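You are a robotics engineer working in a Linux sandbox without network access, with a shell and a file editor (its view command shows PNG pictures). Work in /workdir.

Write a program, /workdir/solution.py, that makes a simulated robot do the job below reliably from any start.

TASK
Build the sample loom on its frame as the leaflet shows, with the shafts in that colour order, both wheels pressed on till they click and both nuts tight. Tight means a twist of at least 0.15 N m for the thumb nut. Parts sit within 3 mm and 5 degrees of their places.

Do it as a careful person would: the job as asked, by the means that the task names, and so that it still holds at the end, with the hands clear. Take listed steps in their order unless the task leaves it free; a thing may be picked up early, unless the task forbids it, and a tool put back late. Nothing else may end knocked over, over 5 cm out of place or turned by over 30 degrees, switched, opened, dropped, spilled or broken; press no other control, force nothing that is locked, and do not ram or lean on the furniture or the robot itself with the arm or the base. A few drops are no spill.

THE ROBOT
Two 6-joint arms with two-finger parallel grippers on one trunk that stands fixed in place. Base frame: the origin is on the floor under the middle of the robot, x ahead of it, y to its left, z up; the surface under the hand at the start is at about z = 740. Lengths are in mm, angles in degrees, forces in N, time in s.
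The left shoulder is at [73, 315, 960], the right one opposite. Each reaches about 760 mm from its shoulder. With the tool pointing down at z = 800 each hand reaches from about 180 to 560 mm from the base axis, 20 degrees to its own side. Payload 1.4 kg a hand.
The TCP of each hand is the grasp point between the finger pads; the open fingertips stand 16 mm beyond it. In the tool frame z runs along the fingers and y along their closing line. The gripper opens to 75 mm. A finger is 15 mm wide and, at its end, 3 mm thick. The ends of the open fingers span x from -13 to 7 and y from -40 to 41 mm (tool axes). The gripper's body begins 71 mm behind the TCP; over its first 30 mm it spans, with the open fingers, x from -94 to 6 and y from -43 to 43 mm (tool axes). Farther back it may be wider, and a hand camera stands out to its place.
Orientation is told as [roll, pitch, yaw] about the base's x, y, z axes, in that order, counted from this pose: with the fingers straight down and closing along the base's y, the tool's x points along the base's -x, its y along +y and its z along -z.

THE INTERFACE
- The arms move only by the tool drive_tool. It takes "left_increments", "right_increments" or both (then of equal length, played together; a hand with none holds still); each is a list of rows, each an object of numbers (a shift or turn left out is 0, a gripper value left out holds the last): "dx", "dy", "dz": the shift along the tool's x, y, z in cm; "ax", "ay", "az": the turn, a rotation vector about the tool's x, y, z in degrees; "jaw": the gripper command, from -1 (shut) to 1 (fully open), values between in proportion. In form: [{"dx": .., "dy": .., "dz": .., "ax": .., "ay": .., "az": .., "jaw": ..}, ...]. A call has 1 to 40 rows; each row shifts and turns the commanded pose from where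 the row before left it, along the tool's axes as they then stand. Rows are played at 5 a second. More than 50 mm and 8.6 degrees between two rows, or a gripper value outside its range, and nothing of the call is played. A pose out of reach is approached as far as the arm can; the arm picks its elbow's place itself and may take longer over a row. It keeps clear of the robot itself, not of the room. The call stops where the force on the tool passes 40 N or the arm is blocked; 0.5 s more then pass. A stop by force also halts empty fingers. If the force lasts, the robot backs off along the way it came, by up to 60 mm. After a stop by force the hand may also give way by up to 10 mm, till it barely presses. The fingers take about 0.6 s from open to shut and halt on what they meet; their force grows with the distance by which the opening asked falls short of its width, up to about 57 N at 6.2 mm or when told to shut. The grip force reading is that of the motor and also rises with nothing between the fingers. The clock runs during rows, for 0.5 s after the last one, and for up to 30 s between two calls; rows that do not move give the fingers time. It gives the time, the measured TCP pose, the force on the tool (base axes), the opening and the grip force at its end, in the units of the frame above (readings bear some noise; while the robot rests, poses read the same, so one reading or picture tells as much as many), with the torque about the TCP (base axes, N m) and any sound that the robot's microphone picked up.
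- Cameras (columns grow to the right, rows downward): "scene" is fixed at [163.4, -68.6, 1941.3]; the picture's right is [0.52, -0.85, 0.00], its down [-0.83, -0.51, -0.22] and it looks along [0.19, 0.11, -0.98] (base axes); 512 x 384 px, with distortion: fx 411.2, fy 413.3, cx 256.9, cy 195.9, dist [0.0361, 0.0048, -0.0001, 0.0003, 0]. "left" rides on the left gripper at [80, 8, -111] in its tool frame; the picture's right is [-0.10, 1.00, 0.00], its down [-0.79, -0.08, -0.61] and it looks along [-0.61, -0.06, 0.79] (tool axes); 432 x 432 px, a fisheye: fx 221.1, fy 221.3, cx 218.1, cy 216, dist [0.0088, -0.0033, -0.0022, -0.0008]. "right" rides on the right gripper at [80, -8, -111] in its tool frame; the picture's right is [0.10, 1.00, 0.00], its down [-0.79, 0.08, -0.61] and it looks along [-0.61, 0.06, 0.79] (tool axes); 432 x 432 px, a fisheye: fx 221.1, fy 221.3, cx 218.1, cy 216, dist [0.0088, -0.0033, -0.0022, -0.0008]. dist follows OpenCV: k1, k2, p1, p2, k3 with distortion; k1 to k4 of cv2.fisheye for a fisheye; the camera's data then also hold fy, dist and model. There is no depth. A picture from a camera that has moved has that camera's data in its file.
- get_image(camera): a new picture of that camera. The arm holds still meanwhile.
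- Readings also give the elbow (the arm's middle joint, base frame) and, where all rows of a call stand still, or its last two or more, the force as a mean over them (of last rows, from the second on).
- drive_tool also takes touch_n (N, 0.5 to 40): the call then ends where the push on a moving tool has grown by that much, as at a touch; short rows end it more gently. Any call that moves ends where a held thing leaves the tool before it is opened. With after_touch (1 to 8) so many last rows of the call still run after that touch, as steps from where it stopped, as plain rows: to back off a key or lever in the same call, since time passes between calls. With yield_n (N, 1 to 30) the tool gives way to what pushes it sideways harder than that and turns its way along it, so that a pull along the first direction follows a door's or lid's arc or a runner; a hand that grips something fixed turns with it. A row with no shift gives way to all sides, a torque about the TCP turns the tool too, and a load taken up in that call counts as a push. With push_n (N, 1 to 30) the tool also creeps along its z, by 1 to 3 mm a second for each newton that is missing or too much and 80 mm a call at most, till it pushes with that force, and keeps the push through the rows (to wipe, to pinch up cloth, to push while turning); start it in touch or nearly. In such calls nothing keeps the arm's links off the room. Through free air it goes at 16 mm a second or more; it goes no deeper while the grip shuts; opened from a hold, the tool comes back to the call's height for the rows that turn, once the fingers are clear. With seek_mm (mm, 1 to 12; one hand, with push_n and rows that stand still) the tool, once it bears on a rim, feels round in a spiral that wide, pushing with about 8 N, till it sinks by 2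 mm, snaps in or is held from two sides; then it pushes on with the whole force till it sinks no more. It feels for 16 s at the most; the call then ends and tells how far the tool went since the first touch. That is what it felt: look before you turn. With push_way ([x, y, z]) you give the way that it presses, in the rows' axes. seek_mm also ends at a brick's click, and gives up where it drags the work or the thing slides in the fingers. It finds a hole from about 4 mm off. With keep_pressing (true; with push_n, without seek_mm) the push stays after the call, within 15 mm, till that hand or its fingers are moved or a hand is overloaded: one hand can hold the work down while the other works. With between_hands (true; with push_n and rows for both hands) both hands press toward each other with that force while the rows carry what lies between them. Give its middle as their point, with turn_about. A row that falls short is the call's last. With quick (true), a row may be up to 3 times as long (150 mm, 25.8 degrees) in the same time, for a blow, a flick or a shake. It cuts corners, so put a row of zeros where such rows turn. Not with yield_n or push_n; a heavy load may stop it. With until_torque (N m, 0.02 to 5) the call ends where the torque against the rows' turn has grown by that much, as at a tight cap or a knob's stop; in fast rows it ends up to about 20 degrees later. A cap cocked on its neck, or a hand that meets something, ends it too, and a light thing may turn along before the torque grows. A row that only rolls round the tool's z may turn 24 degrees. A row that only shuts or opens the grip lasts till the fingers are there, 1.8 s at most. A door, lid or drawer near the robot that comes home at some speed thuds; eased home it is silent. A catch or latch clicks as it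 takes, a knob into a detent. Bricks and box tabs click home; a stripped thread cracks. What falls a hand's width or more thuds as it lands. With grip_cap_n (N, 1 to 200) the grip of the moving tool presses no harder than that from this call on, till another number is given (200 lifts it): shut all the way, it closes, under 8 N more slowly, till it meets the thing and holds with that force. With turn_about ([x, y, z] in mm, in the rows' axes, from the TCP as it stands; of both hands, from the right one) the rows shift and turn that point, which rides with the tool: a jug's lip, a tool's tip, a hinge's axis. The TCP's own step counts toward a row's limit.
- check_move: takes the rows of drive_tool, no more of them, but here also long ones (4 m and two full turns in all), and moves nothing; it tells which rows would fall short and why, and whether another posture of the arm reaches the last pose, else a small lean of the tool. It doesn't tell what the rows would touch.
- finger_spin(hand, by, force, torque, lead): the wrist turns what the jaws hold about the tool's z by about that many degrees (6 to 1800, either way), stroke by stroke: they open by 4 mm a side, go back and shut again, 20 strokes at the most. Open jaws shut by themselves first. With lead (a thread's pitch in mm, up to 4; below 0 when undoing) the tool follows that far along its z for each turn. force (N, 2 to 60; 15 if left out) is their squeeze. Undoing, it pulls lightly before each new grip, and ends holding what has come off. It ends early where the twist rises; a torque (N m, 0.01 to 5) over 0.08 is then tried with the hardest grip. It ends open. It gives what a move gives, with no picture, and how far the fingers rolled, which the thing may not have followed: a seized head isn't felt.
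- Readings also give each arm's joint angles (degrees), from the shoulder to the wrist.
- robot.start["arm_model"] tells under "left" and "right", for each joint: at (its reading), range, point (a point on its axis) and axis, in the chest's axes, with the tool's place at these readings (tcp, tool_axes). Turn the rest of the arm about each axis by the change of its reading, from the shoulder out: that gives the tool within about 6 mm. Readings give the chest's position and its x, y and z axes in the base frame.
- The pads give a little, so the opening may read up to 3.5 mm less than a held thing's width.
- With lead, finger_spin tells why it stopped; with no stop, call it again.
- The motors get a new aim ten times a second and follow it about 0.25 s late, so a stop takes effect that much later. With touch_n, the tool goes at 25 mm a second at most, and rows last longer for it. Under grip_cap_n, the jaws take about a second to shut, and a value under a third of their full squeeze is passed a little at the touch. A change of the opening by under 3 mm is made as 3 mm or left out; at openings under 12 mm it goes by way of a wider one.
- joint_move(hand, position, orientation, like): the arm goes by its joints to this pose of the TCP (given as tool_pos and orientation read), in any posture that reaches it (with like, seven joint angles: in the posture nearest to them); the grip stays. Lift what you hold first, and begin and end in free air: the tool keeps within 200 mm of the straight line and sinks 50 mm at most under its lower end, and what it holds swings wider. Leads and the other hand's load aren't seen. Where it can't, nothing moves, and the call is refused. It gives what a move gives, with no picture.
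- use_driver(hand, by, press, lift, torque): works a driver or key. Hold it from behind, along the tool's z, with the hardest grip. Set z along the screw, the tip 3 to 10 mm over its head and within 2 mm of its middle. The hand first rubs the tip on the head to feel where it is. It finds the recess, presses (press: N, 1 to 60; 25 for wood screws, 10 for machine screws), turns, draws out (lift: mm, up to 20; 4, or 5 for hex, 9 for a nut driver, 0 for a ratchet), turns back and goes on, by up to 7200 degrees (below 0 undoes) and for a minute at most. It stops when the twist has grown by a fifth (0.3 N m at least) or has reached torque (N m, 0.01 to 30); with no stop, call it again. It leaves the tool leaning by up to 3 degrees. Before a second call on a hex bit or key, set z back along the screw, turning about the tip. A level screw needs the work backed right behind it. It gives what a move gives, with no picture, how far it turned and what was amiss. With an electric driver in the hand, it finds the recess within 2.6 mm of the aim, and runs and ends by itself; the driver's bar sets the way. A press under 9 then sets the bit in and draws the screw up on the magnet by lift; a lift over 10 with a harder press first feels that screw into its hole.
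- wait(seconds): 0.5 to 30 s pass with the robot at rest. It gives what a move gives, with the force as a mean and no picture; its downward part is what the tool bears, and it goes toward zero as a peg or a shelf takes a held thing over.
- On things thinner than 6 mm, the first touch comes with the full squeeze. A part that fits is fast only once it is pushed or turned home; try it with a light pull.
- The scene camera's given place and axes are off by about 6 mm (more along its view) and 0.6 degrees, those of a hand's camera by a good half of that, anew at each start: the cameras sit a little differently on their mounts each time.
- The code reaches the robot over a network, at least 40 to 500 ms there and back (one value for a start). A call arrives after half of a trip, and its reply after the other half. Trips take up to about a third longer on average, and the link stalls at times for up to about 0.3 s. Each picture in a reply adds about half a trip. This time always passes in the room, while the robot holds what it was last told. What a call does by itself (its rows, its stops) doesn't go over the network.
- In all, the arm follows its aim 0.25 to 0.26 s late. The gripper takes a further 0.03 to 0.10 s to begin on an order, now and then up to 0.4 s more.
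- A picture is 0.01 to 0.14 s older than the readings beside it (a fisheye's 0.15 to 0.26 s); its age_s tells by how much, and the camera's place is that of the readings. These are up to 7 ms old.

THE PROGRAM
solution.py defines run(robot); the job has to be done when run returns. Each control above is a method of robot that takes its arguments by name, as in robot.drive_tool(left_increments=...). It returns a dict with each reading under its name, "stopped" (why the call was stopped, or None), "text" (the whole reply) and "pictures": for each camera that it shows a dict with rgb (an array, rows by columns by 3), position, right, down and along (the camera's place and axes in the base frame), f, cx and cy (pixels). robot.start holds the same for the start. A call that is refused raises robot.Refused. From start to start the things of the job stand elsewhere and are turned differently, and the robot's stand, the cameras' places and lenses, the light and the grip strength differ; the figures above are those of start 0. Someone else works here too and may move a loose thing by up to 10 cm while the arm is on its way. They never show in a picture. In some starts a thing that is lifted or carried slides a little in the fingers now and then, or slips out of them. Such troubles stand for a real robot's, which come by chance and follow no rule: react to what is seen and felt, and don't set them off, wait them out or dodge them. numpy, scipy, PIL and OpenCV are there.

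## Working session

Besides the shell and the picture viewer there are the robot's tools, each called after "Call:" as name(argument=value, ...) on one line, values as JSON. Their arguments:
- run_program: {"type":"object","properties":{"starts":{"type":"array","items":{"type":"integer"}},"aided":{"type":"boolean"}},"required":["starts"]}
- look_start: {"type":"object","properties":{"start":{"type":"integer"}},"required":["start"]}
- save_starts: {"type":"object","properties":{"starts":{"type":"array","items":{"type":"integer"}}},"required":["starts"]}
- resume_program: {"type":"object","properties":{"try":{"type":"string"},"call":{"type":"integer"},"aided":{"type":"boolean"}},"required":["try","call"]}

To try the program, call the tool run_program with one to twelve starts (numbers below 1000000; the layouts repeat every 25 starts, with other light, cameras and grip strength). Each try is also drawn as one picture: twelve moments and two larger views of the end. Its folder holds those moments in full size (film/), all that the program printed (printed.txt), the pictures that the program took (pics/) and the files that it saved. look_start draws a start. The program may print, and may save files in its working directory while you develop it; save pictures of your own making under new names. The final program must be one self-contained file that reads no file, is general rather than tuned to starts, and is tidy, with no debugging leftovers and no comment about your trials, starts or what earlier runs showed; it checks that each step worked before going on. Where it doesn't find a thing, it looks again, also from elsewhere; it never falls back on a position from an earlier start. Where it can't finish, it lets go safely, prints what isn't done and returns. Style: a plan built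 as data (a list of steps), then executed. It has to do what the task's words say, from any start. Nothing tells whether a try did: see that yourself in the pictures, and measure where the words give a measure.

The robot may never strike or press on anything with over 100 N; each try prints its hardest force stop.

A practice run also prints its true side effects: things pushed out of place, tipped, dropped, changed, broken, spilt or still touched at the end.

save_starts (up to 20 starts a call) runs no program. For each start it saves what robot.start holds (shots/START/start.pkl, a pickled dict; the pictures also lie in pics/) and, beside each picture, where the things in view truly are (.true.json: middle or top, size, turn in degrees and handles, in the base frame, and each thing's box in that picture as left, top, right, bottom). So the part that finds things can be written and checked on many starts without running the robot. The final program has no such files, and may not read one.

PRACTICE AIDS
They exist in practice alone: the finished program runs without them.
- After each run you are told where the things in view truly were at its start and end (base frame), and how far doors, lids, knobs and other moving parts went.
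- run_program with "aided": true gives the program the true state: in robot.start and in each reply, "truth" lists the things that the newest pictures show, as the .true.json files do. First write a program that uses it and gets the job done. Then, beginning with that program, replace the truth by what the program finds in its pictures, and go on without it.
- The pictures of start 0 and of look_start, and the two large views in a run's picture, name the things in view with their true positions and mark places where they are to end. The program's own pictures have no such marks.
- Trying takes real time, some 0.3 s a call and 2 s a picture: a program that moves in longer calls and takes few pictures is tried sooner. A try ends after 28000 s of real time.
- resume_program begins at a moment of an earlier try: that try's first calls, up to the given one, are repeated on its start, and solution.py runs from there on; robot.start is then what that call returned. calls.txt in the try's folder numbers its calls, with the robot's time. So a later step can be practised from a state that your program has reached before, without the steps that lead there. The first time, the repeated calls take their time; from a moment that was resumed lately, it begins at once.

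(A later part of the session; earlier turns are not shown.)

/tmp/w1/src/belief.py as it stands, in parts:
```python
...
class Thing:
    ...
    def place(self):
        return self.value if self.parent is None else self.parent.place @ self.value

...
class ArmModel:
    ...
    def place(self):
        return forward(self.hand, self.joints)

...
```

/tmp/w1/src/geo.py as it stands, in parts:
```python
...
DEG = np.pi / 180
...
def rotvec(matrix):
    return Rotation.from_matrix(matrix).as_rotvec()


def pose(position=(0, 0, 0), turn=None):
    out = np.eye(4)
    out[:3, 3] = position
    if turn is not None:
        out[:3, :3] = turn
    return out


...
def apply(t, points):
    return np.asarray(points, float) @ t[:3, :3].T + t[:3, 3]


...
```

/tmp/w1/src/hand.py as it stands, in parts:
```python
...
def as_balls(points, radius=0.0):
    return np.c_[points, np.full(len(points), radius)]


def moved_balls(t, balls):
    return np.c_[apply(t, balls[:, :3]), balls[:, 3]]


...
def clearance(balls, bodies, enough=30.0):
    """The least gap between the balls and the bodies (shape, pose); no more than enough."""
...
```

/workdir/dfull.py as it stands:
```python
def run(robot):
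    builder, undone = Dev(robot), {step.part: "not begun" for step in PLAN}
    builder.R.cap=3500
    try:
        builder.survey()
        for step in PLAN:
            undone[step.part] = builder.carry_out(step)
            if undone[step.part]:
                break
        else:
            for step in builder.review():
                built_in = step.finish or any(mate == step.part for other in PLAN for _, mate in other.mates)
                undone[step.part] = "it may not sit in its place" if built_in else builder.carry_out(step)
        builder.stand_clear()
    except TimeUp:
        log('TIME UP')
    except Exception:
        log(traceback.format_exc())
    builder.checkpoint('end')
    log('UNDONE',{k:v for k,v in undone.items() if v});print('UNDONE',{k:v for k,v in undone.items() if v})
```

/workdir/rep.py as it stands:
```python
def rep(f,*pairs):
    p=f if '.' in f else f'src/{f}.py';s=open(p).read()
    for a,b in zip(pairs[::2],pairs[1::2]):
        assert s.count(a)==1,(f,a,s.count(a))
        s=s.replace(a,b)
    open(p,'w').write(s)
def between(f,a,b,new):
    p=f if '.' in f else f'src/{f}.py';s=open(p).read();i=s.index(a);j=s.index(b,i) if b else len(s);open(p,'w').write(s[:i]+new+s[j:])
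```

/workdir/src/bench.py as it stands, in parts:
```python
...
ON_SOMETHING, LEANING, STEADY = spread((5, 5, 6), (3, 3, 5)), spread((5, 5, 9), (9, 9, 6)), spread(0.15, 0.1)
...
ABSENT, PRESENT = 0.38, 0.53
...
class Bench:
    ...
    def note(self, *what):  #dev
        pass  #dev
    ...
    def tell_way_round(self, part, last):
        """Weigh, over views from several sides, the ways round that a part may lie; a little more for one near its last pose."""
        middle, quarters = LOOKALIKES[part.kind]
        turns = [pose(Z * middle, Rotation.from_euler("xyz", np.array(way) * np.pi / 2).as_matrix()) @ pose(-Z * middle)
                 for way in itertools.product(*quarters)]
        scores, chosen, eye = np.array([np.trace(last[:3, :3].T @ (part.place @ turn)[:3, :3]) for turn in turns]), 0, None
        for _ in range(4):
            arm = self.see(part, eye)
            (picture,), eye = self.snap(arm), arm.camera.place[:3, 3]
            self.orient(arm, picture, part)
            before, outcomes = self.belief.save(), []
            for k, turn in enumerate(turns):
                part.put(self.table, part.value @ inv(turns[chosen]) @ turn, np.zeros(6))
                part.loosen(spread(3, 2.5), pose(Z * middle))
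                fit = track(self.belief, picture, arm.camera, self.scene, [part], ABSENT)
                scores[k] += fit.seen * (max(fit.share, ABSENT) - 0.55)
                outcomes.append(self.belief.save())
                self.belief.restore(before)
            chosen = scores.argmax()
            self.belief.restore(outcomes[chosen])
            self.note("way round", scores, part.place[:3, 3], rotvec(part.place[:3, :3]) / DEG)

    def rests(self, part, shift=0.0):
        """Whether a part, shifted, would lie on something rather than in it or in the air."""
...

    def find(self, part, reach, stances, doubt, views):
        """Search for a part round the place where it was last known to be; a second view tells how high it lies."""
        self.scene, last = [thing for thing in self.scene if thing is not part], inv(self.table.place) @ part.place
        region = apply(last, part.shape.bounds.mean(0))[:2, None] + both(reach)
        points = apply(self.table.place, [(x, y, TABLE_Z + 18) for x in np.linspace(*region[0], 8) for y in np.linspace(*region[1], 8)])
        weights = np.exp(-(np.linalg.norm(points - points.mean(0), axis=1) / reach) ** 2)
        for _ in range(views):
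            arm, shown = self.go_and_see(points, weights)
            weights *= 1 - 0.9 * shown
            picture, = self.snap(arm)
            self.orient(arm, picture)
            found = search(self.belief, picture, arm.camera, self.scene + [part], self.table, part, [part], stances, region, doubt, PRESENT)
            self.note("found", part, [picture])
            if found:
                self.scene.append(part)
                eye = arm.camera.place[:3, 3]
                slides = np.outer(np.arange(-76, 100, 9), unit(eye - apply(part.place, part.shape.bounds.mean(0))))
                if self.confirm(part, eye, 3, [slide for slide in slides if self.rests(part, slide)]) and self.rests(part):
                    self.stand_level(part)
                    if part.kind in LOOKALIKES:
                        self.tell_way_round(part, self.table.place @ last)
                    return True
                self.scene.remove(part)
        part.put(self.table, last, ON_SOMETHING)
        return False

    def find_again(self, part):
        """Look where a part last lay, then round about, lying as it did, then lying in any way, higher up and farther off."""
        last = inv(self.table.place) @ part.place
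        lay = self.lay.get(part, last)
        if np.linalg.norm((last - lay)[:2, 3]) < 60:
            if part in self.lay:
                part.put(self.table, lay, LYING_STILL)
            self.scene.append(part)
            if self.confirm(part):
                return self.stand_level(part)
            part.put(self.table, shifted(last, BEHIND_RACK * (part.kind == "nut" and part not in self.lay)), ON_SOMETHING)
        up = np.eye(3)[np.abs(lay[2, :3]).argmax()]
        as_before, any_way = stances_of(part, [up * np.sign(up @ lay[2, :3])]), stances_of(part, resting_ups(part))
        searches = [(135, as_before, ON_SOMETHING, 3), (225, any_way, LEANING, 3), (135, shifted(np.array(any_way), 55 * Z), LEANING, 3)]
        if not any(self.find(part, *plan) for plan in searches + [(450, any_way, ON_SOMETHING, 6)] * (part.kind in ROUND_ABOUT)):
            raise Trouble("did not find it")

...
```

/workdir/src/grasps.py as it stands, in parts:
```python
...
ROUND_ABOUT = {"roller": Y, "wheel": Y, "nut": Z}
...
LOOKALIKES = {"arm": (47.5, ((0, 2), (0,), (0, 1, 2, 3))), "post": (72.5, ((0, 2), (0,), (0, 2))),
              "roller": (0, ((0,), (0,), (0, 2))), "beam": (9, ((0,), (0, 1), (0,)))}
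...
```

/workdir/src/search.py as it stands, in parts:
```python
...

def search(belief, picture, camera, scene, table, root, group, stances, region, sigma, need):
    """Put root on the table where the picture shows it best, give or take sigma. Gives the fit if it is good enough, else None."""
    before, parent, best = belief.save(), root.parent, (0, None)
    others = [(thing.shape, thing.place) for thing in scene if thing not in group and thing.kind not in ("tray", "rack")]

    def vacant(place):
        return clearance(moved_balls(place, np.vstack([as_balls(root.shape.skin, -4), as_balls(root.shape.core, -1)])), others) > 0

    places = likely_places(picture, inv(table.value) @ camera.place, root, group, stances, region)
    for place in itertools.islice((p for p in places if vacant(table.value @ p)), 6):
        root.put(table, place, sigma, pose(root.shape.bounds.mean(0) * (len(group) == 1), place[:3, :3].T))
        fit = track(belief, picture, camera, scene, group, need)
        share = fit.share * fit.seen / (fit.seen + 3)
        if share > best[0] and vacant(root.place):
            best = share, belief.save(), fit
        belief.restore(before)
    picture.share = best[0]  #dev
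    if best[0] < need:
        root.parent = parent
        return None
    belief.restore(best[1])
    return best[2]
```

```bash
cd /workdir && sed -n 28,42p src/grasps.py && cat > /tmp/e.py <<'EOF'
from rep import *
rep('search', '''def search(belief, picture, camera, scene, table, root, group, stances, region, sigma, need):
''',
'''def search(belief, picture, camera, scene, table, root, group, stances, region, sigma, need, ruled_out=()):
''',
'''    def vacant(place):
        return clearance(moved_balls(place, np.vstack([as_balls(root.shape.skin, -4), as_balls(root.shape.core, -1)])), others) > 0
''',
'''    def vacant(place):
        if any(np.linalg.norm(apply(place, root.shape.bounds.mean(0)) - middle) < 22 for middle in ruled_out):
            return False
        return clearance(moved_balls(place, np.vstack([as_balls(root.shape.skin, -4), as_balls(root.shape.core, -1)])), others) > 0
''')
rep('bench','''        """Weigh, over views from several sides, the ways round that a part may lie; a little more for one near its last pose."""''',
'''        """Weigh, over views from several sides, the ways round that a part may lie; tells whether they bear out any of them."""''',
'''            self.note("way round", scores, part.place[:3, 3], rotvec(part.place[:3, :3]) / DEG)
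''','''            self.note("way round", scores, part.place[:3, 3], rotvec(part.place[:3, :3]) / DEG)
        return scores.max() > 3
''',
'''    def find(self, part, reach, stances, doubt, views):''','''    def find(self, part, reach, stances, doubt, views, ruled_out):''',
'''            found = search(self.belief, picture, arm.camera, self.scene + [part], self.table, part, [part], stances, region, doubt, PRESENT)
''','''            found = search(self.belief, picture, arm.camera, self.scene + [part], self.table, part, [part], stances, region, doubt,
                           PRESENT, ruled_out)
''',
'''                    if part.kind in LOOKALIKES:
                        self.tell_way_round(part, self.table.place @ last)
                    return True
''','''                    if part.kind not in LOOKALIKES or self.tell_way_round(part, self.table.place @ last):
                        return True
                    ruled_out.append(apply(part.place, part.shape.bounds.mean(0)))
''',
'''        if not any(self.find(part, *plan) for plan in searches + [(450, any_way, ON_SOMETHING, 6)] * (part.kind in ROUND_ABOUT)):
''','''        searches, ruled_out = searches + [(450, any_way, ON_SOMETHING, 6)] * (part.kind in ROUND_ABOUT), []
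        if not any(self.find(part, *plan, ruled_out) for plan in searches):
''')
EOF
PYTHONPATH=. python3 /tmp/e.py && grep -n "way round" -r runs/m_*/log.txt | tail -30
```

```text
    + [((0, y, 9), axis, width, abs(y) / 50) for y in (-60, 60, -95, 95) for axis, width in ((X, 24), (Z, 18))],
    **{colour: sash_sites(100) + [((0, y, 176), X, 13, 0.4), ((0, y, 176), Y, 24, 0.4), ((0, y, 140), X, 8, 0.6)]
       for colour, y in KNOBS.items()}}
BITES = {3: 3.0, 6: 0.8, 11: 0.2, 17: 0.0}
ROUND_ABOUT = {"roller": Y, "wheel": Y, "nut": Z}
REVERSIBLE = "beam", "top", "cap", "reed"
# Parts that look much the same when turned over: the middle of their bulk, and the quarter turns about x, y and z that do it.
LOOKALIKES = {"arm": (47.5, ((0, 2), (0,), (0, 1, 2, 3))), "post": (72.5, ((0, 2), (0,), (0, 2))),
              "roller": (0, ((0,), (0,), (0, 2))), "beam": (9, ((0,), (0, 1), (0,)))}


def pinches():
    """Jaws across a wheel and the rail behind it. The inner finger is beside the roller; a slant brings the outer one to the hub."""
    found = []
    places = (22.3, 5, 0), (17.3, 27.8, 0.6), (-2, 32.2, 0.3)
runs/m_a/log.txt:22:  50   102s way round [ 6.3 14.5  4.6  7.6  1.5  1.5  4.4  4.2] [625.6 179.3 785.6] [  5.4 -91.3   8.4]
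runs/m_a/log.txt:23:  54   107s way round [20.8 40.9  2.6 17.8 -7.8  0.3 16.9 14. ] [624.1 178.9 787.9] [  7.2 -91.    7.8]
runs/m_a/log.txt:24:  58   113s way round [ 35.5  52.4   0.9  35.9 -16.6   7.4  23.2   9.5] [624.8 179.8 786.6] [  6.8 -90.3   7. ]
runs/m_a/log.txt:25:  61   116s way round [ 50.5  79.1   1.6  44.6 -24.2   5.5  33.4  21.3] [624.1 179.  787.9] [  7.2 -90.1   7.2]
runs/m_b/log.txt:20:  39    58s way round [-5.4 -4.8] [ 435.5 -301.   746.9] [-73.1  73.1  66.8]
runs/m_b/log.txt:22:  45    70s way round [-12.7 -12.9] [ 435.5 -292.8  737.1] [-4.   4.1 90. ]
runs/m_b/log.txt:23:  48    77s way round [-18.1 -12.8] [ 433.9 -300.9  747.3] [-73.1  73.5  67.4]
runs/m_b/log.txt:24:  51    82s way round [ -8.8 -24.9] [ 434.7 -293.4  738.1] [-4.3  3.8 89.9]
runs/m_b/log.txt:33:  67   108s way round [-5.1 -9.4] [ 507.6 -292.2  736.6] [-3.1  2.2 89.9]
runs/m_b/log.txt:34:  70   114s way round [  2.3 -10.2] [ 508.9 -292.5  737.2] [-3.7  1.5 89.8]
runs/m_b/log.txt:35:  73   120s way round [-6.2 -5.7] [ 509.1 -298.6  746.4] [-76.   74.2  64.7]
runs/m_b/log.txt:36:  76   123s way round [-14.5   2.6] [ 509.3 -298.9  746.4] [-77.3  75.4  63.7]
```

```bash
cd /workdir && sed -i 's/return scores.max() > 3/return scores.max() > 8/' src/bench.py && sh mk.sh main && python3 -c "
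import ast;ast.parse(open('solution.py').read());import solution" && wc -l solution.py && grep -n "#dev\|note(" solution.py; sh mk.sh devrun.py dfull.py && python3 -c "import solution" && (OMP_NUM_THREADS=1 OPENBLAS_NUM_THREADS=1 timeout 100 python3 mock.py a 3 4 6 "dict(slips={'back beam':[130]})" | tail -5; tail -22 runs/m_a/log.txt | cut -c1-170)
```

```text
2555 solution.py
Trouble with the back beam: it slipped out of the right hand.
RESULT back beam None true [[0. 0. 0.] [0. 0. 0.]] [0. 0.]
=== front beam call 94 t 147 real 27 cpu 28 joi 5/0/5 dri 42/0/121 wai 21/0/21 get 26/6/0
  94   147s chain right c=5.5 p=[ 0.  2. 19.] z=[ 0.  0. -1.] y=[1. 0. 0.] |
   >> jump left [-0.1 -0.1  0.1]
 102   169s look beam 1 share 0.97 seen 68 
 105   173s look beam 1 share 0.98 seen 65 
 106   178s closing [ 0.  0. -0. -0.  0. -0.] [ 0.  0. -0. -0.  0.  0.]
 110   183s look beam 1 share 0.96 seen 26 
 110   183s chain right c=0.0 p=[ 0.  2. 19.] z=[ 0. -0. -1.] y=[1. 0. 0.] |
   >> jump right [0. 0. 0.]
 116   193s look beam 1 share 0.96 seen 40 
 122   204s look beam 2 share 0.96 seen 120 
 122   204s    at [[ 0.  -0.2] [ 0.1 -0.2]] [22.2 21.9] [ 0.  0. -0. -0. -0. -0.]
 123   208s entered [[ 0.2 -0.3  0. ] [-0.  -0.3  0. ]] [6.  6.1] 5
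 124   210s glided [[ 0.2 -0.3  0. ] [-0.  -0.3  0. ]] [-0.5 -0.4]
 127   211s look beam 2 share 0.94 seen 81 
 127   211s    at [[ 0.2 -0.2] [ 0.  -0.2]] [-0.7 -0.2] [ 0.  0. -0. -0. -0. -0.]
 129   213s out [  0.   0. -32.] -6.80
 133   216s look beam 2 share 0.95 seen 143 
 133   216s seated? [[ 0.  -0.   0. ] [ 0.1 -0.   0. ]] [-0.3 -0.2] 143.14 0.95
RESULT front beam None true [[0. 0. 0.] [0. 0. 0.]] [0. 0.]
END rack [284. 240. 740.]
```

Call:
run_program(starts=[315,318,320,322,324,301,305,309,319,313])

```text
start 315: the program ran to its end; ended at 3502 s after 1552 calls; force stops 0; side effects: sl cap is still touched; picture: runs/035_start315/film.png
truly, at the start (base frame, mm): heddle shaft middle [371.0, 185.0, 846.0], turned -89.0 degrees; heddle shaft middle [413.0, 185.0, 846.0], turned -89.0 degrees; heddle shaft middle [455.0, 186.0, 846.0], turned -89.0 degrees; heddle shaft middle [497.0, 186.0, 846.0], turned -89.0 degrees; reed middle [329.0, 184.0, 798.0], turned -89.0 degrees; castle post middle [574.0, 275.0, 848.0], turned -89.0 degrees; beater arm middle [575.0, 220.0, 818.0], turned -89.0 degrees; castle post middle [576.0, 110.0, 848.0], turned 91.0 degrees; beater arm middle [575.0, 165.0, 818.0], turned 91.0 degrees; apron roller middle [341.0, -486.0, 767.0], turned -180.0 degrees; cross beam middle [456.0, -480.0, 757.0], turned -90.0 degrees; apron roller middle [401.0, -486.0, 767.0], turned -180.0 degrees; cross beam middle [508.0, -480.0, 757.0], turned -90.0 degrees; beater cap middle [561.0, -480.0, 765.0], turned -90.0 degrees; castle top middle [634.0, -480.0, 764.0], turned -90.0 degrees; ratchet wheel middle [352.0, 45.0, 772.0], turned 1.0 degrees
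truly, at the end (base frame, mm): heddle shaft middle [473.0, -150.0, 909.0], turned -90.0 degrees; heddle shaft middle [491.0, -150.0, 909.0], turned -90.0 degrees; heddle shaft middle [508.0, -150.0, 909.0], turned -90.0 degrees; heddle shaft middle [526.0, -150.0, 909.0], turned -90.0 degrees; reed middle [413.0, -149.0, 861.0], turned -90.0 degrees; castle post middle [500.0, -37.0, 887.0], turned -91.0 degrees; beater arm middle [412.0, -37.0, 857.0], turned -90.0 degrees; castle post middle [500.0, -262.0, 887.0], turned 90.0 degrees; beater arm middle [412.0, -263.0, 857.0], turned 90.0 degrees; apron roller middle [369.0, -157.0, 798.0], turned 0.0 degrees; cross beam middle [333.0, -150.0, 849.0], turned 90.0 degrees; apron roller middle [590.0, -157.0, 798.0], turned 0.0 degrees; cross beam middle [631.0, -150.0, 849.0], turned -90.0 degrees; beater cap middle [432.0, -251.0, 1054.0], turned 142.0 degrees; castle top middle [500.0, -150.0, 966.0], turned -89.0 degrees; ratchet wheel middle [369.0, -286.0, 798.0], turned 0.0 degrees
Trouble with the right nut: the jaws did not get round it.
UNDONE {'beater cap': 'not begun'}

start 318: the program ran to its end; ended at 2869 s after 1419 calls; force stops 0; side effects: none; picture: runs/035_start318/film.png
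truly, at the start (base frame, mm): heddle shaft middle [286.0, 227.0, 846.0], turned -90.0 degrees; heddle shaft middle [328.0, 227.0, 846.0], turned -90.0 degrees; heddle shaft middle [370.0, 227.0, 846.0], turned -90.0 degrees; heddle shaft middle [412.0, 227.0, 846.0], turned -90.0 degrees; reed middle [244.0, 227.0, 798.0], turned -90.0 degrees; castle post middle [490.0, 315.0, 848.0], turned -90.0 degrees; beater arm middle [490.0, 260.0, 818.0], turned -90.0 degrees; castle post middle [490.0, 150.0, 848.0], turned 90.0 degrees; beater arm middle [490.0, 205.0, 818.0], turned 90.0 degrees; apron roller middle [241.0, -437.0, 767.0], turned 180.0 degrees; cross beam middle [356.0, -430.0, 757.0], turned -90.0 degrees; apron roller middle [301.0, -437.0, 767.0], turned 180.0 degrees; cross beam middle [408.0, -430.0, 757.0], turned -90.0 degrees; beater cap middle [461.0, -430.0, 765.0], turned -90.0 degrees; castle top middle [534.0, -430.0, 764.0], turned -90.0 degrees; ratchet wheel middle [265.0, 87.0, 772.0], turned 0.0 degrees
truly, at the end (base frame, mm): heddle shaft middle [373.0, -100.0, 909.0], turned -90.0 degrees; heddle shaft middle [391.0, -100.0, 909.0], turned -90.0 degrees; heddle shaft middle [409.0, -100.0, 909.0], turned -90.0 degrees; heddle shaft middle [427.0, -100.0, 909.0], turned -90.0 degrees; reed middle [312.0, -101.0, 861.0], turned -90.0 degrees; castle post middle [400.0, 12.0, 888.0], turned -90.0 degrees; beater arm middle [312.0, 13.0, 857.0], turned -90.0 degrees; castle post middle [400.0, -213.0, 888.0], turned 90.0 degrees; beater arm middle [312.0, -213.0, 857.0], turned 90.0 degrees; apron roller middle [270.0, -107.0, 798.0], turned -180.0 degrees; cross beam middle [233.0, -101.0, 849.0], turned 90.0 degrees; apron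 roller middle [490.0, -107.0, 798.0], turned 0.0 degrees; cross beam middle [530.0, -100.0, 849.0], turned -90.0 degrees; beater cap middle [312.0, -100.0, 927.0], turned 90.0 degrees; castle top middle [400.0, -101.0, 966.0], turned -89.0 degrees; ratchet wheel middle [270.0, -236.0, 798.0], turned 0.0 degrees
Trouble with the front beam: the left arm was stopped: out of reach.
Trouble with the red shaft: the jaws did not get round it.
UNDONE {}

start 320: the program ran to its end; ended at 2807 s after 1424 calls; force stops 0; side effects: none; picture: runs/035_start320/film.png
truly, at the start (base frame, mm): heddle shaft middle [327.0, 218.0, 846.0], turned -89.0 degrees; heddle shaft middle [369.0, 219.0, 846.0], turned -89.0 degrees; heddle shaft middle [411.0, 220.0, 846.0], turned -89.0 degrees; heddle shaft middle [453.0, 221.0, 846.0], turned -89.0 degrees; reed middle [285.0, 217.0, 798.0], turned -89.0 degrees; castle post middle [529.0, 311.0, 848.0], turned -89.0 degrees; beater arm middle [530.0, 256.0, 818.0], turned -89.0 degrees; castle post middle [533.0, 146.0, 848.0], turned 91.0 degrees; beater arm middle [532.0, 201.0, 818.0], turned 91.0 degrees; apron roller middle [291.0, -437.0, 767.0], turned 180.0 degrees; cross beam middle [406.0, -430.0, 757.0], turned -90.0 degrees; apron roller middle [351.0, -437.0, 767.0], turned 180.0 degrees; cross beam middle [458.0, -430.0, 757.0], turned -90.0 degrees; beater cap middle [511.0, -430.0, 765.0], turned -90.0 degrees; castle top middle [584.0, -430.0, 764.0], turned -90.0 degrees; ratchet wheel middle [310.0, 77.0, 772.0], turned 1.0 degrees
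truly, at the end (base frame, mm): heddle shaft middle [423.0, -100.0, 909.0], turned -90.0 degrees; heddle shaft middle [440.0, -100.0, 909.0], turned -90.0 degrees; heddle shaft middle [458.0, -100.0, 909.0], turned -90.0 degrees; heddle shaft middle [476.0, -100.0, 909.0], turned -90.0 degrees; reed middle [362.0, -100.0, 861.0], turned -90.0 degrees; castle post middle [449.0, 13.0, 888.0], turned -90.0 degrees; beater arm middle [361.0, 13.0, 857.0], turned -90.0 degrees; castle post middle [450.0, -212.0, 888.0], turned 90.0 degrees; beater arm middle [362.0, -213.0, 857.0], turned 90.0 degrees; apron roller middle [319.0, -108.0, 798.0], turned 0.0 degrees; cross beam middle [282.0, -101.0, 849.0], turned 90.0 degrees; apron roller middle [539.0, -107.0, 798.0], turned 0.0 degrees; cross beam middle [580.0, -99.0, 849.0], turned -90.0 degrees; beater cap middle [361.0, -100.0, 927.0], turned -90.0 degrees; castle top middle [450.0, -100.0, 966.0], turned -89.0 degrees; ratchet wheel middle [319.0, -237.0, 798.0], turned 0.0 degrees
Trouble with the yellow shaft: it is not where it was.
UNDONE {}

start 322: the program ran to its end; ended at 2849 s after 1478 calls; force stops 0; side effects: none; picture: runs/035_start322/film.png
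truly, at the start (base frame, mm): heddle shaft middle [331.0, 315.0, 846.0], turned -90.0 degrees; heddle shaft middle [373.0, 315.0, 846.0], turned -90.0 degrees; heddle shaft middle [415.0, 315.0, 846.0], turned -90.0 degrees; heddle shaft middle [457.0, 315.0, 846.0], turned -90.0 degrees; reed middle [289.0, 315.0, 798.0], turned -90.0 degrees; castle post middle [534.0, 403.0, 848.0], turned -90.0 degrees; beater arm middle [535.0, 348.0, 818.0], turned -90.0 degrees; castle post middle [535.0, 238.0, 848.0], turned 90.0 degrees; beater arm middle [535.0, 293.0, 818.0], turned 90.0 degrees; apron roller middle [291.0, -336.0, 767.0], turned -180.0 degrees; cross beam middle [406.0, -330.0, 757.0], turned -90.0 degrees; apron roller middle [351.0, -336.0, 767.0], turned -180.0 degrees; cross beam middle [458.0, -330.0, 757.0], turned -90.0 degrees; beater cap middle [511.0, -330.0, 765.0], turned -90.0 degrees; castle top middle [584.0, -330.0, 764.0], turned -90.0 degrees; ratchet wheel middle [310.0, 175.0, 772.0], turned 0.0 degrees
truly, at the end (base frame, mm): heddle shaft middle [423.0, 0.0, 909.0], turned -90.0 degrees; heddle shaft middle [441.0, 0.0, 909.0], turned -90.0 degrees; heddle shaft middle [459.0, 0.0, 909.0], turned -90.0 degrees; heddle shaft middle [477.0, 0.0, 909.0], turned -90.0 degrees; reed middle [361.0, 1.0, 861.0], turned -90.0 degrees; castle post middle [450.0, 113.0, 887.0], turned -91.0 degrees; beater arm middle [362.0, 113.0, 857.0], turned -91.0 degrees; castle post middle [450.0, -113.0, 887.0], turned 90.0 degrees; beater arm middle [362.0, -113.0, 857.0], turned 90.0 degrees; apron roller middle [320.0, -7.0, 798.0], turned 0.0 degrees; cross beam middle [283.0, 0.0, 849.0], turned -90.0 degrees; apron roller middle [540.0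, -7.0, 798.0], turned 0.0 degrees; cross beam middle [581.0, -1.0, 849.0], turned 90.0 degrees; beater cap middle [362.0, 1.0, 927.0], turned 90.0 degrees; castle top middle [450.0, 0.0, 966.0], turned -90.0 degrees; ratchet wheel middle [319.0, -136.0, 798.0], turned 0.0 degrees
Trouble with the back beam: it does not sit in its place.
UNDONE {}

start 324: the program ran to its end; ended at 2737 s after 1405 calls; force stops 0; side effects: none; picture: runs/035_start324/film.png
truly, at the start (base frame, mm): heddle shaft middle [280.0, 170.0, 846.0], turned -92.0 degrees; heddle shaft middle [322.0, 168.0, 846.0], turned -92.0 degrees; heddle shaft middle [364.0, 167.0, 846.0], turned -92.0 degrees; heddle shaft middle [406.0, 166.0, 846.0], turned -92.0 degrees; reed middle [238.0, 171.0, 798.0], turned -92.0 degrees; castle post middle [487.0, 252.0, 848.0], turned -92.0 degrees; beater arm middle [485.0, 197.0, 818.0], turned -92.0 degrees; castle post middle [482.0, 87.0, 848.0], turned 88.0 degrees; beater arm middle [484.0, 142.0, 818.0], turned 88.0 degrees; apron roller middle [241.0, -487.0, 767.0], turned 180.0 degrees; cross beam middle [356.0, -480.0, 757.0], turned -90.0 degrees; apron roller middle [301.0, -487.0, 767.0], turned 180.0 degrees; cross beam middle [408.0, -480.0, 757.0], turned -90.0 degrees; beater cap middle [461.0, -480.0, 765.0], turned -90.0 degrees; castle top middle [534.0, -480.0, 764.0], turned -90.0 degrees; ratchet wheel middle [256.0, 30.0, 772.0], turned -2.0 degrees
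truly, at the end (base frame, mm): heddle shaft middle [373.0, -150.0, 909.0], turned -90.0 degrees; heddle shaft middle [391.0, -150.0, 909.0], turned -90.0 degrees; heddle shaft middle [409.0, -150.0, 909.0], turned -90.0 degrees; heddle shaft middle [427.0, -150.0, 909.0], turned -90.0 degrees; reed middle [312.0, -150.0, 861.0], turned -90.0 degrees; castle post middle [400.0, -37.0, 888.0], turned -91.0 degrees; beater arm middle [312.0, -37.0, 857.0], turned -90.0 degrees; castle post middle [400.0, -263.0, 888.0], turned 90.0 degrees; beater arm middle [312.0, -263.0, 857.0], turned 90.0 degrees; apron roller middle [270.0, -157.0, 798.0], turned -180.0 degrees; cross beam middle [233.0, -151.0, 849.0], turned 90.0 degrees; apron roller middle [490.0, -157.0, 798.0], turned -180.0 degrees; cross beam middle [531.0, -150.0, 849.0], turned -90.0 degrees; beater cap middle [311.0, -149.0, 927.0], turned -90.0 degrees; castle top middle [400.0, -150.0, 966.0], turned -90.0 degrees; ratchet wheel middle [271.0, -286.0, 798.0], turned 0.0 degrees
Trouble with the right beater arm: could not get a hold on it that suits its place.
Trouble with the reed: found no free way for the right arm.
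UNDONE {}

start 301: the program ran to its end; ended at 3428 s after 1538 calls; force stops 0; side effects: none; picture: runs/035_start301/film.png
truly, at the start (base frame, mm): heddle shaft middle [397.0, 292.0, 846.0], turned -93.0 degrees; heddle shaft middle [439.0, 290.0, 846.0], turned -93.0 degrees; heddle shaft middle [481.0, 288.0, 846.0], turned -93.0 degrees; heddle shaft middle [523.0, 286.0, 846.0], turned -93.0 degrees; reed middle [355.0, 295.0, 798.0], turned -93.0 degrees; castle post middle [606.0, 369.0, 848.0], turned -93.0 degrees; beater arm middle [603.0, 315.0, 818.0], turned -93.0 degrees; castle post middle [597.0, 205.0, 848.0], turned 87.0 degrees; beater arm middle [600.0, 260.0, 818.0], turned 87.0 degrees; apron roller middle [341.0, -386.0, 767.0], turned -180.0 degrees; cross beam middle [456.0, -380.0, 757.0], turned -90.0 degrees; apron roller middle [401.0, -386.0, 767.0], turned -180.0 degrees; cross beam middle [508.0, -380.0, 757.0], turned -90.0 degrees; beater cap middle [561.0, -380.0, 765.0], turned -90.0 degrees; castle top middle [634.0, -380.0, 764.0], turned -90.0 degrees; ratchet wheel middle [369.0, 154.0, 772.0], turned -3.0 degrees
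truly, at the end (base frame, mm): heddle shaft middle [473.0, -49.0, 909.0], turned -90.0 degrees; heddle shaft middle [491.0, -49.0, 909.0], turned -90.0 degrees; heddle shaft middle [509.0, -50.0, 909.0], turned -90.0 degrees; heddle shaft middle [527.0, -50.0, 909.0], turned -90.0 degrees; reed middle [412.0, -51.0, 861.0], turned -90.0 degrees; castle post middle [500.0, 63.0, 888.0], turned -90.0 degrees; beater arm middle [412.0, 63.0, 857.0], turned -90.0 degrees; castle post middle [500.0, -163.0, 888.0], turned 90.0 degrees; beater arm middle [412.0, -163.0, 857.0], turned 91.0 degrees; apron roller middle [369.0, -57.0, 798.0], turned 0.0 degrees; cross beam middle [333.0, -50.0, 849.0], turned -90.0 degrees; apron roller middle [589.0, -57.0, 798.0], turned 0.0 degrees; cross beam middle [631.0, -50.0, 849.0], turned -90.0 degrees; beater cap middle [412.0, -50.0, 927.0], turned 90.0 degrees; castle top middle [499.0, -50.0, 966.0], turned -90.0 degrees; ratchet wheel middle [369.0, -186.0, 798.0], turned 0.0 degrees
Trouble with the front roller: it slipped out of the right hand.
Trouble with the left nut: there is too little room round it.
UNDONE {}

start 305: the program ran to its end; ended at 1553 s after 859 calls; force stops 0; side effects: none; picture: runs/035_start305/film.png
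truly, at the start (base frame, mm): heddle shaft middle [325.0, 225.0, 846.0], turned -89.0 degrees; heddle shaft middle [367.0, 226.0, 846.0], turned -89.0 degrees; heddle shaft middle [409.0, 227.0, 846.0], turned -89.0 degrees; heddle shaft middle [451.0, 228.0, 846.0], turned -89.0 degrees; reed middle [283.0, 224.0, 798.0], turned -89.0 degrees; castle post middle [527.0, 317.0, 848.0], turned -89.0 degrees; beater arm middle [528.0, 262.0, 818.0], turned -89.0 degrees; castle post middle [530.0, 152.0, 848.0], turned 91.0 degrees; beater arm middle [529.0, 207.0, 818.0], turned 91.0 degrees; apron roller middle [291.0, -436.0, 767.0], turned -180.0 degrees; cross beam middle [406.0, -430.0, 757.0], turned -90.0 degrees; apron roller middle [351.0, -436.0, 767.0], turned -180.0 degrees; cross beam middle [458.0, -430.0, 757.0], turned -90.0 degrees; beater cap middle [511.0, -430.0, 765.0], turned -90.0 degrees; castle top middle [670.0, -429.0, 756.0], turned 177.0 degrees; ratchet wheel middle [307.0, 85.0, 772.0], turned 1.0 degrees
truly, at the end (base frame, mm): heddle shaft middle [434.0, 195.0, 783.0], turned -74.0 degrees; heddle shaft middle [441.0, -100.0, 909.0], turned -90.0 degrees; heddle shaft middle [459.0, -100.0, 909.0], turned -90.0 degrees; heddle shaft middle [477.0, -99.0, 909.0], turned -90.0 degrees; reed middle [283.0, 224.0, 798.0], turned -89.0 degrees; castle post middle [449.0, 13.0, 887.0], turned -90.0 degrees; beater arm middle [528.0, 263.0, 818.0], turned -90.0 degrees; castle post middle [450.0, -213.0, 887.0], turned 90.0 degrees; beater arm middle [529.0, 207.0, 818.0], turned 91.0 degrees; apron roller middle [319.0, -107.0, 798.0], turned 0.0 degrees; cross beam middle [282.0, -100.0, 849.0], turned 90.0 degrees; apron roller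 middle [539.0, -106.0, 798.0], turned 0.0 degrees; cross beam middle [580.0, -99.0, 849.0], turned 90.0 degrees; beater cap middle [511.0, -430.0, 765.0], turned -90.0 degrees; castle top middle [670.0, -429.0, 756.0], turned 177.0 degrees; ratchet wheel middle [319.0, -236.0, 798.0], turned 0.0 degrees
Trouble with the front beam: found no free way for the left arm.
Trouble with the red shaft: the left arm was stopped: out of reach.
Trouble with the red shaft: the left arm was stopped: out of reach.
Trouble with the red shaft: the left arm was stopped: out of reach.
Trouble with the red shaft: it slipped out of the left hand.
Trouble with the red shaft: found no way to take hold of it.
Trouble with the red shaft: found no way to take hold of it.
Trouble with the red shaft: found no way to take hold of it.
Trouble with the red shaft: found no way to take hold of it.
UNDONE {'red shaft': 'found no way to take hold of it', 'castle top': 'not begun', 'right nut': 'not begun', 'left nut': 'not begun', 'left beater arm': 'not begun', 'right beater arm': 'not begun', 'reed': 'not begun', 'beater cap': 'not begun'}

start 309: the program ran to its end; ended at 3066 s after 1463 calls; force stops 0; side effects: none; picture: runs/035_start309/film.png
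truly, at the start (base frame, mm): heddle shaft middle [336.0, 178.0, 846.0], turned -89.0 degrees; heddle shaft middle [378.0, 179.0, 846.0], turned -89.0 degrees; heddle shaft middle [420.0, 180.0, 846.0], turned -89.0 degrees; heddle shaft middle [462.0, 180.0, 846.0], turned -89.0 degrees; reed middle [294.0, 177.0, 798.0], turned -89.0 degrees; castle post middle [538.0, 270.0, 848.0], turned -89.0 degrees; beater arm middle [539.0, 215.0, 818.0], turned -89.0 degrees; castle post middle [541.0, 105.0, 848.0], turned 91.0 degrees; beater arm middle [540.0, 160.0, 818.0], turned 91.0 degrees; apron roller middle [291.0, -486.0, 767.0], turned -180.0 degrees; cross beam middle [406.0, -480.0, 757.0], turned -90.0 degrees; apron roller middle [351.0, -486.0, 767.0], turned -180.0 degrees; cross beam middle [458.0, -480.0, 757.0], turned -90.0 degrees; beater cap middle [511.0, -480.0, 765.0], turned -90.0 degrees; castle top middle [676.0, -442.0, 756.0], turned 178.0 degrees; ratchet wheel middle [318.0, 38.0, 772.0], turned 1.0 degrees
truly, at the end (base frame, mm): heddle shaft middle [423.0, -150.0, 909.0], turned -90.0 degrees; heddle shaft middle [441.0, -149.0, 909.0], turned -90.0 degrees; heddle shaft middle [459.0, -150.0, 909.0], turned -90.0 degrees; heddle shaft middle [477.0, -150.0, 909.0], turned -90.0 degrees; reed middle [362.0, -149.0, 861.0], turned -90.0 degrees; castle post middle [451.0, -37.0, 888.0], turned -90.0 degrees; beater arm middle [362.0, -37.0, 857.0], turned -90.0 degrees; castle post middle [451.0, -262.0, 888.0], turned 90.0 degrees; beater arm middle [362.0, -263.0, 857.0], turned 90.0 degrees; apron roller middle [320.0, -158.0, 798.0], turned 0.0 degrees; cross beam middle [284.0, -150.0, 849.0], turned 90.0 degrees; apron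 roller middle [540.0, -157.0, 798.0], turned 0.0 degrees; cross beam middle [581.0, -150.0, 849.0], turned -90.0 degrees; beater cap middle [363.0, -150.0, 927.0], turned -90.0 degrees; castle top middle [451.0, -150.0, 966.0], turned -89.0 degrees; ratchet wheel middle [320.0, -287.0, 798.0], turned 0.0 degrees
Trouble with the back wheel: it is not where it was.
Trouble with the castle top: it is not where it was.
Trouble with the right beater arm: a move is out of the left arm's reach.
UNDONE {}

start 319: the program ran to its end; ended at 1941 s after 1026 calls; force stops 0; side effects: none; picture: runs/035_start319/film.png
truly, at the start (base frame, mm): heddle shaft middle [279.0, 288.0, 846.0], turned -93.0 degrees; heddle shaft middle [321.0, 286.0, 846.0], turned -93.0 degrees; heddle shaft middle [363.0, 284.0, 846.0], turned -93.0 degrees; heddle shaft middle [405.0, 282.0, 846.0], turned -93.0 degrees; reed middle [237.0, 290.0, 798.0], turned -93.0 degrees; castle post middle [487.0, 366.0, 848.0], turned -93.0 degrees; beater arm middle [484.0, 311.0, 818.0], turned -93.0 degrees; castle post middle [479.0, 201.0, 848.0], turned 87.0 degrees; beater arm middle [481.0, 256.0, 818.0], turned 87.0 degrees; apron roller middle [241.0, -387.0, 767.0], turned 180.0 degrees; cross beam middle [356.0, -380.0, 757.0], turned -90.0 degrees; apron roller middle [301.0, -387.0, 767.0], turned 180.0 degrees; cross beam middle [408.0, -380.0, 757.0], turned -90.0 degrees; beater cap middle [461.0, -380.0, 765.0], turned -90.0 degrees; castle top middle [631.0, -352.0, 757.0], turned 166.0 degrees; ratchet wheel middle [251.0, 149.0, 772.0], turned -3.0 degrees
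truly, at the end (base frame, mm): heddle shaft middle [373.0, -50.0, 909.0], turned -90.0 degrees; heddle shaft middle [391.0, -50.0, 909.0], turned -90.0 degrees; heddle shaft middle [409.0, -50.0, 909.0], turned -90.0 degrees; heddle shaft middle [427.0, -50.0, 909.0], turned -90.0 degrees; reed middle [237.0, 290.0, 798.0], turned -93.0 degrees; castle post middle [400.0, 63.0, 887.0], turned -90.0 degrees; beater arm middle [484.0, 311.0, 818.0], turned -93.0 degrees; castle post middle [400.0, -163.0, 887.0], turned 89.0 degrees; beater arm middle [481.0, 256.0, 818.0], turned 87.0 degrees; apron roller middle [270.0, -57.0, 798.0], turned 0.0 degrees; cross beam middle [233.0, -50.0, 849.0], turned -90.0 degrees; apron roller middle [490.0, -57.0, 798.0], turned 0.0 degrees; cross beam middle [531.0, -50.0, 849.0], turned -90.0 degrees; beater cap middle [461.0, -380.0, 765.0], turned -90.0 degrees; castle top middle [401.0, -51.0, 966.0], turned -90.0 degrees; ratchet wheel middle [271.0, -186.0, 798.0], turned -180.0 degrees
Trouble with the front roller: it slipped out of the right hand.
Trouble with the blue shaft: found no free way for the left arm.
Trouble with the castle top: there is too little room round it.
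Trouble with the left nut: found no way to take hold of it.
Trouble with the left nut: found no way to take hold of it.
Trouble with the left nut: found no way to take hold of it.
Trouble with the left nut: found no way to take hold of it.
UNDONE {'left nut': 'found no way to take hold of it', 'left beater arm': 'not begun', 'right beater arm': 'not begun', 'reed': 'not begun', 'beater cap': 'not begun'}

start 313: the program ran to its end; ended at 2803 s after 1509 calls; force stops 0; side effects: none; picture: runs/035_start313/film.png
truly, at the start (base frame, mm): heddle shaft middle [385.0, 178.0, 846.0], turned -92.0 degrees; heddle shaft middle [427.0, 177.0, 846.0], turned -92.0 degrees; heddle shaft middle [469.0, 176.0, 846.0], turned -92.0 degrees; heddle shaft middle [511.0, 174.0, 846.0], turned -92.0 degrees; reed middle [343.0, 180.0, 798.0], turned -92.0 degrees; castle post middle [592.0, 259.0, 848.0], turned -92.0 degrees; beater arm middle [590.0, 204.0, 818.0], turned -92.0 degrees; castle post middle [586.0, 94.0, 848.0], turned 88.0 degrees; beater arm middle [588.0, 149.0, 818.0], turned 88.0 degrees; apron roller middle [337.0, -474.0, 767.0], turned 179.0 degrees; cross beam middle [452.0, -469.0, 757.0], turned -91.0 degrees; apron roller middle [397.0, -474.0, 767.0], turned 179.0 degrees; cross beam middle [504.0, -470.0, 757.0], turned -91.0 degrees; beater cap middle [557.0, -470.0, 765.0], turned -91.0 degrees; castle top middle [630.0, -471.0, 764.0], turned -91.0 degrees; ratchet wheel middle [359.0, 39.0, 772.0], turned -2.0 degrees
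truly, at the end (base frame, mm): heddle shaft middle [473.0, -150.0, 909.0], turned -90.0 degrees; heddle shaft middle [490.0, -150.0, 909.0], turned -90.0 degrees; heddle shaft middle [508.0, -150.0, 909.0], turned -90.0 degrees; heddle shaft middle [527.0, -150.0, 909.0], turned -90.0 degrees; reed middle [412.0, -151.0, 861.0], turned -90.0 degrees; castle post middle [500.0, -37.0, 887.0], turned -91.0 degrees; beater arm middle [412.0, -37.0, 857.0], turned -89.0 degrees; castle post middle [500.0, -263.0, 887.0], turned 90.0 degrees; beater arm middle [412.0, -263.0, 857.0], turned 90.0 degrees; apron roller middle [369.0, -158.0, 798.0], turned 0.0 degrees; cross beam middle [333.0, -150.0, 849.0], turned 90.0 degrees; apron roller middle [590.0, -157.0, 798.0], turned 0.0 degrees; cross beam middle [631.0, -150.0, 849.0], turned 90.0 degrees; beater cap middle [411.0, -150.0, 927.0], turned -90.0 degrees; castle top middle [500.0, -150.0, 966.0], turned -89.0 degrees; ratchet wheel middle [369.0, -286.0, 798.0], turned 0.0 degrees
Trouble with the yellow shaft: it slipped out of the right hand.
Trouble with the right nut: it slipped out of the right hand.
Trouble with the left nut: it is not where it was.
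UNDONE {}
```

```bash
cd /workdir; cat lg.sh; grep -n "===\|TROUBLE" runs/035_start305/log.txt | cut -c1-150; awk '/=== red shaft/,0' runs/035_start305/log.txt | cut -c1-190 | head -90
```

```text
# compact logs: lg.sh run [from call] [width] [to call]
for d in runs/$1*; do echo "## $d"; grep -v -e '^ *~*^*$' -e '^ *[~^]\+[~^ ]*$' -e '^    [a-z]' -e ' survey [0-9]' $d/log.txt | awk -v c=${2:-0} -v e=${4:-99999} '{if($1 ~ /^[0-9]+$/) n=$1} n>=c && n<=e' | sed -e 's/  */ /g' -e 's/\[ /[/g' -e 's/File "solution.py", line//' -e 's/ joi .*//' -e '/s at \[/s/\] \[[^[]*$/]/' -e 's/\. /  /g; s/\.\]/]/g; s/  */ /g' | cut -c1-${3:-170}; done
19:=== front roller call 53 t 106 real 175 cpu 31 joi 3/2/3 dri 18/68/87 wai 16/23/16 get 16/22/0
40:=== back roller call 98 t 172 real 276 cpu 37 joi 5/4/4 dri 41/135/143 wai 24/33/25 get 28/37/0
62:=== front wheel call 145 t 251 real 404 cpu 42 joi 6/5/5 dri 67/230/213 wai 32/44/33 get 40/52/0
113:=== back wheel call 255 t 468 real 811 cpu 78 joi 10/10/8 dri 122/506/405 wai 53/79/56 get 70/92/0
147:=== back beam call 328 t 591 real 1010 cpu 89 joi 13/13/10 dri 164/654/514 wai 64/94/67 get 87/114/0
179:=== front beam call 398 t 712 real 1221 cpu 103 joi 15/16/11 dri 197/798/618 wai 78/115/82 get 108/142/0
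181: 398   712s TROUBLE found no free way for the left arm
203:=== left post call 446 t 800 real 1351 cpu 117 joi 17/18/13 dri 224/885/696 wai 86/125/91 get 119/157/0
223:=== right post call 489 t 869 real 1477 cpu 126 joi 18/20/14 dri 246/972/756 wai 94/138/99 get 131/171/0
259:=== blue shaft call 571 t 1003 real 1752 cpu 135 joi 22/26/17 dri 283/1169/869 wai 111/167/117 get 155/205/0
286:=== green shaft call 637 t 1113 real 1926 cpu 142 joi 23/27/17 dri 319/1294/965 wai 123/185/131 get 172/227/0
315:=== yellow shaft call 713 t 1246 real 2146 cpu 152 joi 26/30/20 dri 363/1461/1083 wai 135/203/143 get 189/249/0
343:=== red shaft call 775 t 1347 real 2325 cpu 160 joi 28/32/21 dri 394/1590/1169 wai 147/221/157 get 206/270/0
346: 780  1359s TROUBLE the left arm was stopped: out of reach
353: 792  1384s TROUBLE the left arm was stopped: out of reach
360: 801  1398s TROUBLE the left arm was stopped: out of reach
372: 822  1431s TROUBLE it slipped out of the left hand
382: 846  1520s TROUBLE found no way to take hold of it
387: 852  1532s TROUBLE found no way to take hold of it
391: 855  1542s TROUBLE found no way to take hold of it
395: 858  1549s TROUBLE found no way to take hold of it
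398:=== end call 859 t 1553 real 2609 cpu 215 joi 34/38/26 dri 444/1775/1356 wai 161/236/171 get 220/291/0
=== red shaft call 775 t 1347 real 2325 cpu 160 joi 28/32/21 dri 394/1590/1169 wai 147/221/157 get 206/270/0
 775  1347s chain left c=4.5 p=[ -0.  66. 173.] z=[ 0.9  0.  -0.5] y=[0. 1. 0.] |
   >> drive_tool left hand out of reach, approached as far as the arm can: row 4 (row 4: the arm would meet the robot's body; short by 4.0 mm and 0.0 degrees)
 780  1359s TROUBLE the left arm was stopped: out of reach
   >> jump left [-0.3  0.1  0.1]
 782  1361s out [0. 0. 0.] 14
 782  1361s out [0. 0. 0.] 14
 788  1373s look red 1 share 0.91 seen 154 
 788  1373s chain left c=4.9 p=[ -0.  66. 173.] z=[ 0.9  0.  -0.5] y=[0. 1. 0.] |
   >> drive_tool left hand out of reach, approached as far as the arm can: row 5 (row 5: the arm would meet the robot's body; short by 22.0 mm and 4.0 degrees)
 792  1384s TROUBLE the left arm was stopped: out of reach
   >> jump left [-0.2 -0.2 -0.7]
 794  1386s out [0. 0. 0.] 14
 794  1386s out [0. 0. 0.] 14
 799  1394s look red 1 share 0.74 seen 238 
 799  1394s chain left c=8.7 p=[ -0.  66. 173.] z=[ 0.9  0.  -0.5] y=[0. 1. 0.] |
   >> drive_tool left hand out of reach, approached as far as the arm can: row 8 (row 8: the arm would meet the robot's body; short by 5.0 mm and 6.0 degrees)
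 801  1398s TROUBLE the left arm was stopped: out of reach
   >> jump left [-0.1  0.  -0.3]
 803  1400s out [0. 0. 0.] 14
 803  1400s out [0. 0. 0.] 14
 808  1410s look red 1 share 0.78 seen 270 
 808  1410s chain left c=8.2 p=[ -0.  66. 173.] z=[ 0.9  0.  -0.5] y=[0. 1. 0.] |
 812  1414s look red 1 share 0.82 seen 151 
 815  1418s look red 1 share 0.82 seen 148 
 816  1423s closing [ 0.4 -0.4 -0.5  0.   0.1 -0.2] [-0.3  0.4 -0.3  0.3 -0.3 -0. ]
 820  1428s look red 1 share 0.83 seen 155 
 820  1428s chain left c=0.0 p=[ -2.  66. 171.] z=[ 0.9  0.  -0.5] y=[-0.  1. -0.] |
   >> stopped drive_tool stopped in row 5 (left hand): the held thing left the tool; the commanded pose is now the measured one
 822  1431s TROUBLE it slipped out of the left hand
 822  1431s out [0. 0. 0.] 14
   >> jump left [0.2 0.1 0.1]
 825  1434s out [0. 0. 0.] 14
 828  1439s found red 0.38 [359.4 154.9 890.8] [  1.7   1.  -11.2]
 831  1452s found red 0.50 [359.4 154.9 890.8] [  1.7   1.  -11.2]
   >> jump right [-7.4  2.6 -0.9]
 837  1472s found red 0.33 [359.4 154.9 890.8] [  1.7   1.  -11.2]
 842  1489s found red 0.71 [360.6 161.3 758.2] [-10.6  78.3  11.2]
 846  1520s look red 1 share 0.79 seen 188 WIDE
 846  1520s TROUBLE found no way to take hold of it
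 846  1520s out [0. 0. 0.] 14
 846  1520s out [0. 0. 0.] 14
   >> jump left [ 0.3 -0.4 -0.2]
 852  1532s look red 1 share 0.83 seen 250 
 852  1532s TROUBLE found no way to take hold of it
 852  1532s out [0. 0. 0.] 14
 852  1532s out [0. 0. 0.] 14
 855  1542s look red 1 share 0.75 seen 190 
 855  1542s TROUBLE found no way to take hold of it
 855  1542s out [0. 0. 0.] 14
 855  1542s out [0. 0. 0.] 14
 858  1549s look red 1 share 0.87 seen 173 
 858  1549s TROUBLE found no way to take hold of it
 858  1549s out [0. 0. 0.] 14
 858  1549s out [0. 0. 0.] 14
=== end call 859 t 1553 real 2609 cpu 215 joi 34/38/26 dri 444/1775/1356 wai 161/236/171 get 220/291/0
UNDONE {'red shaft': 'found no way to take hold of it', 'castle top': 'not begun', 'right nut': 'not begun', 'left nut': 'not begun', 'left beater arm': 'not begun', 'right beater arm': 'not
```

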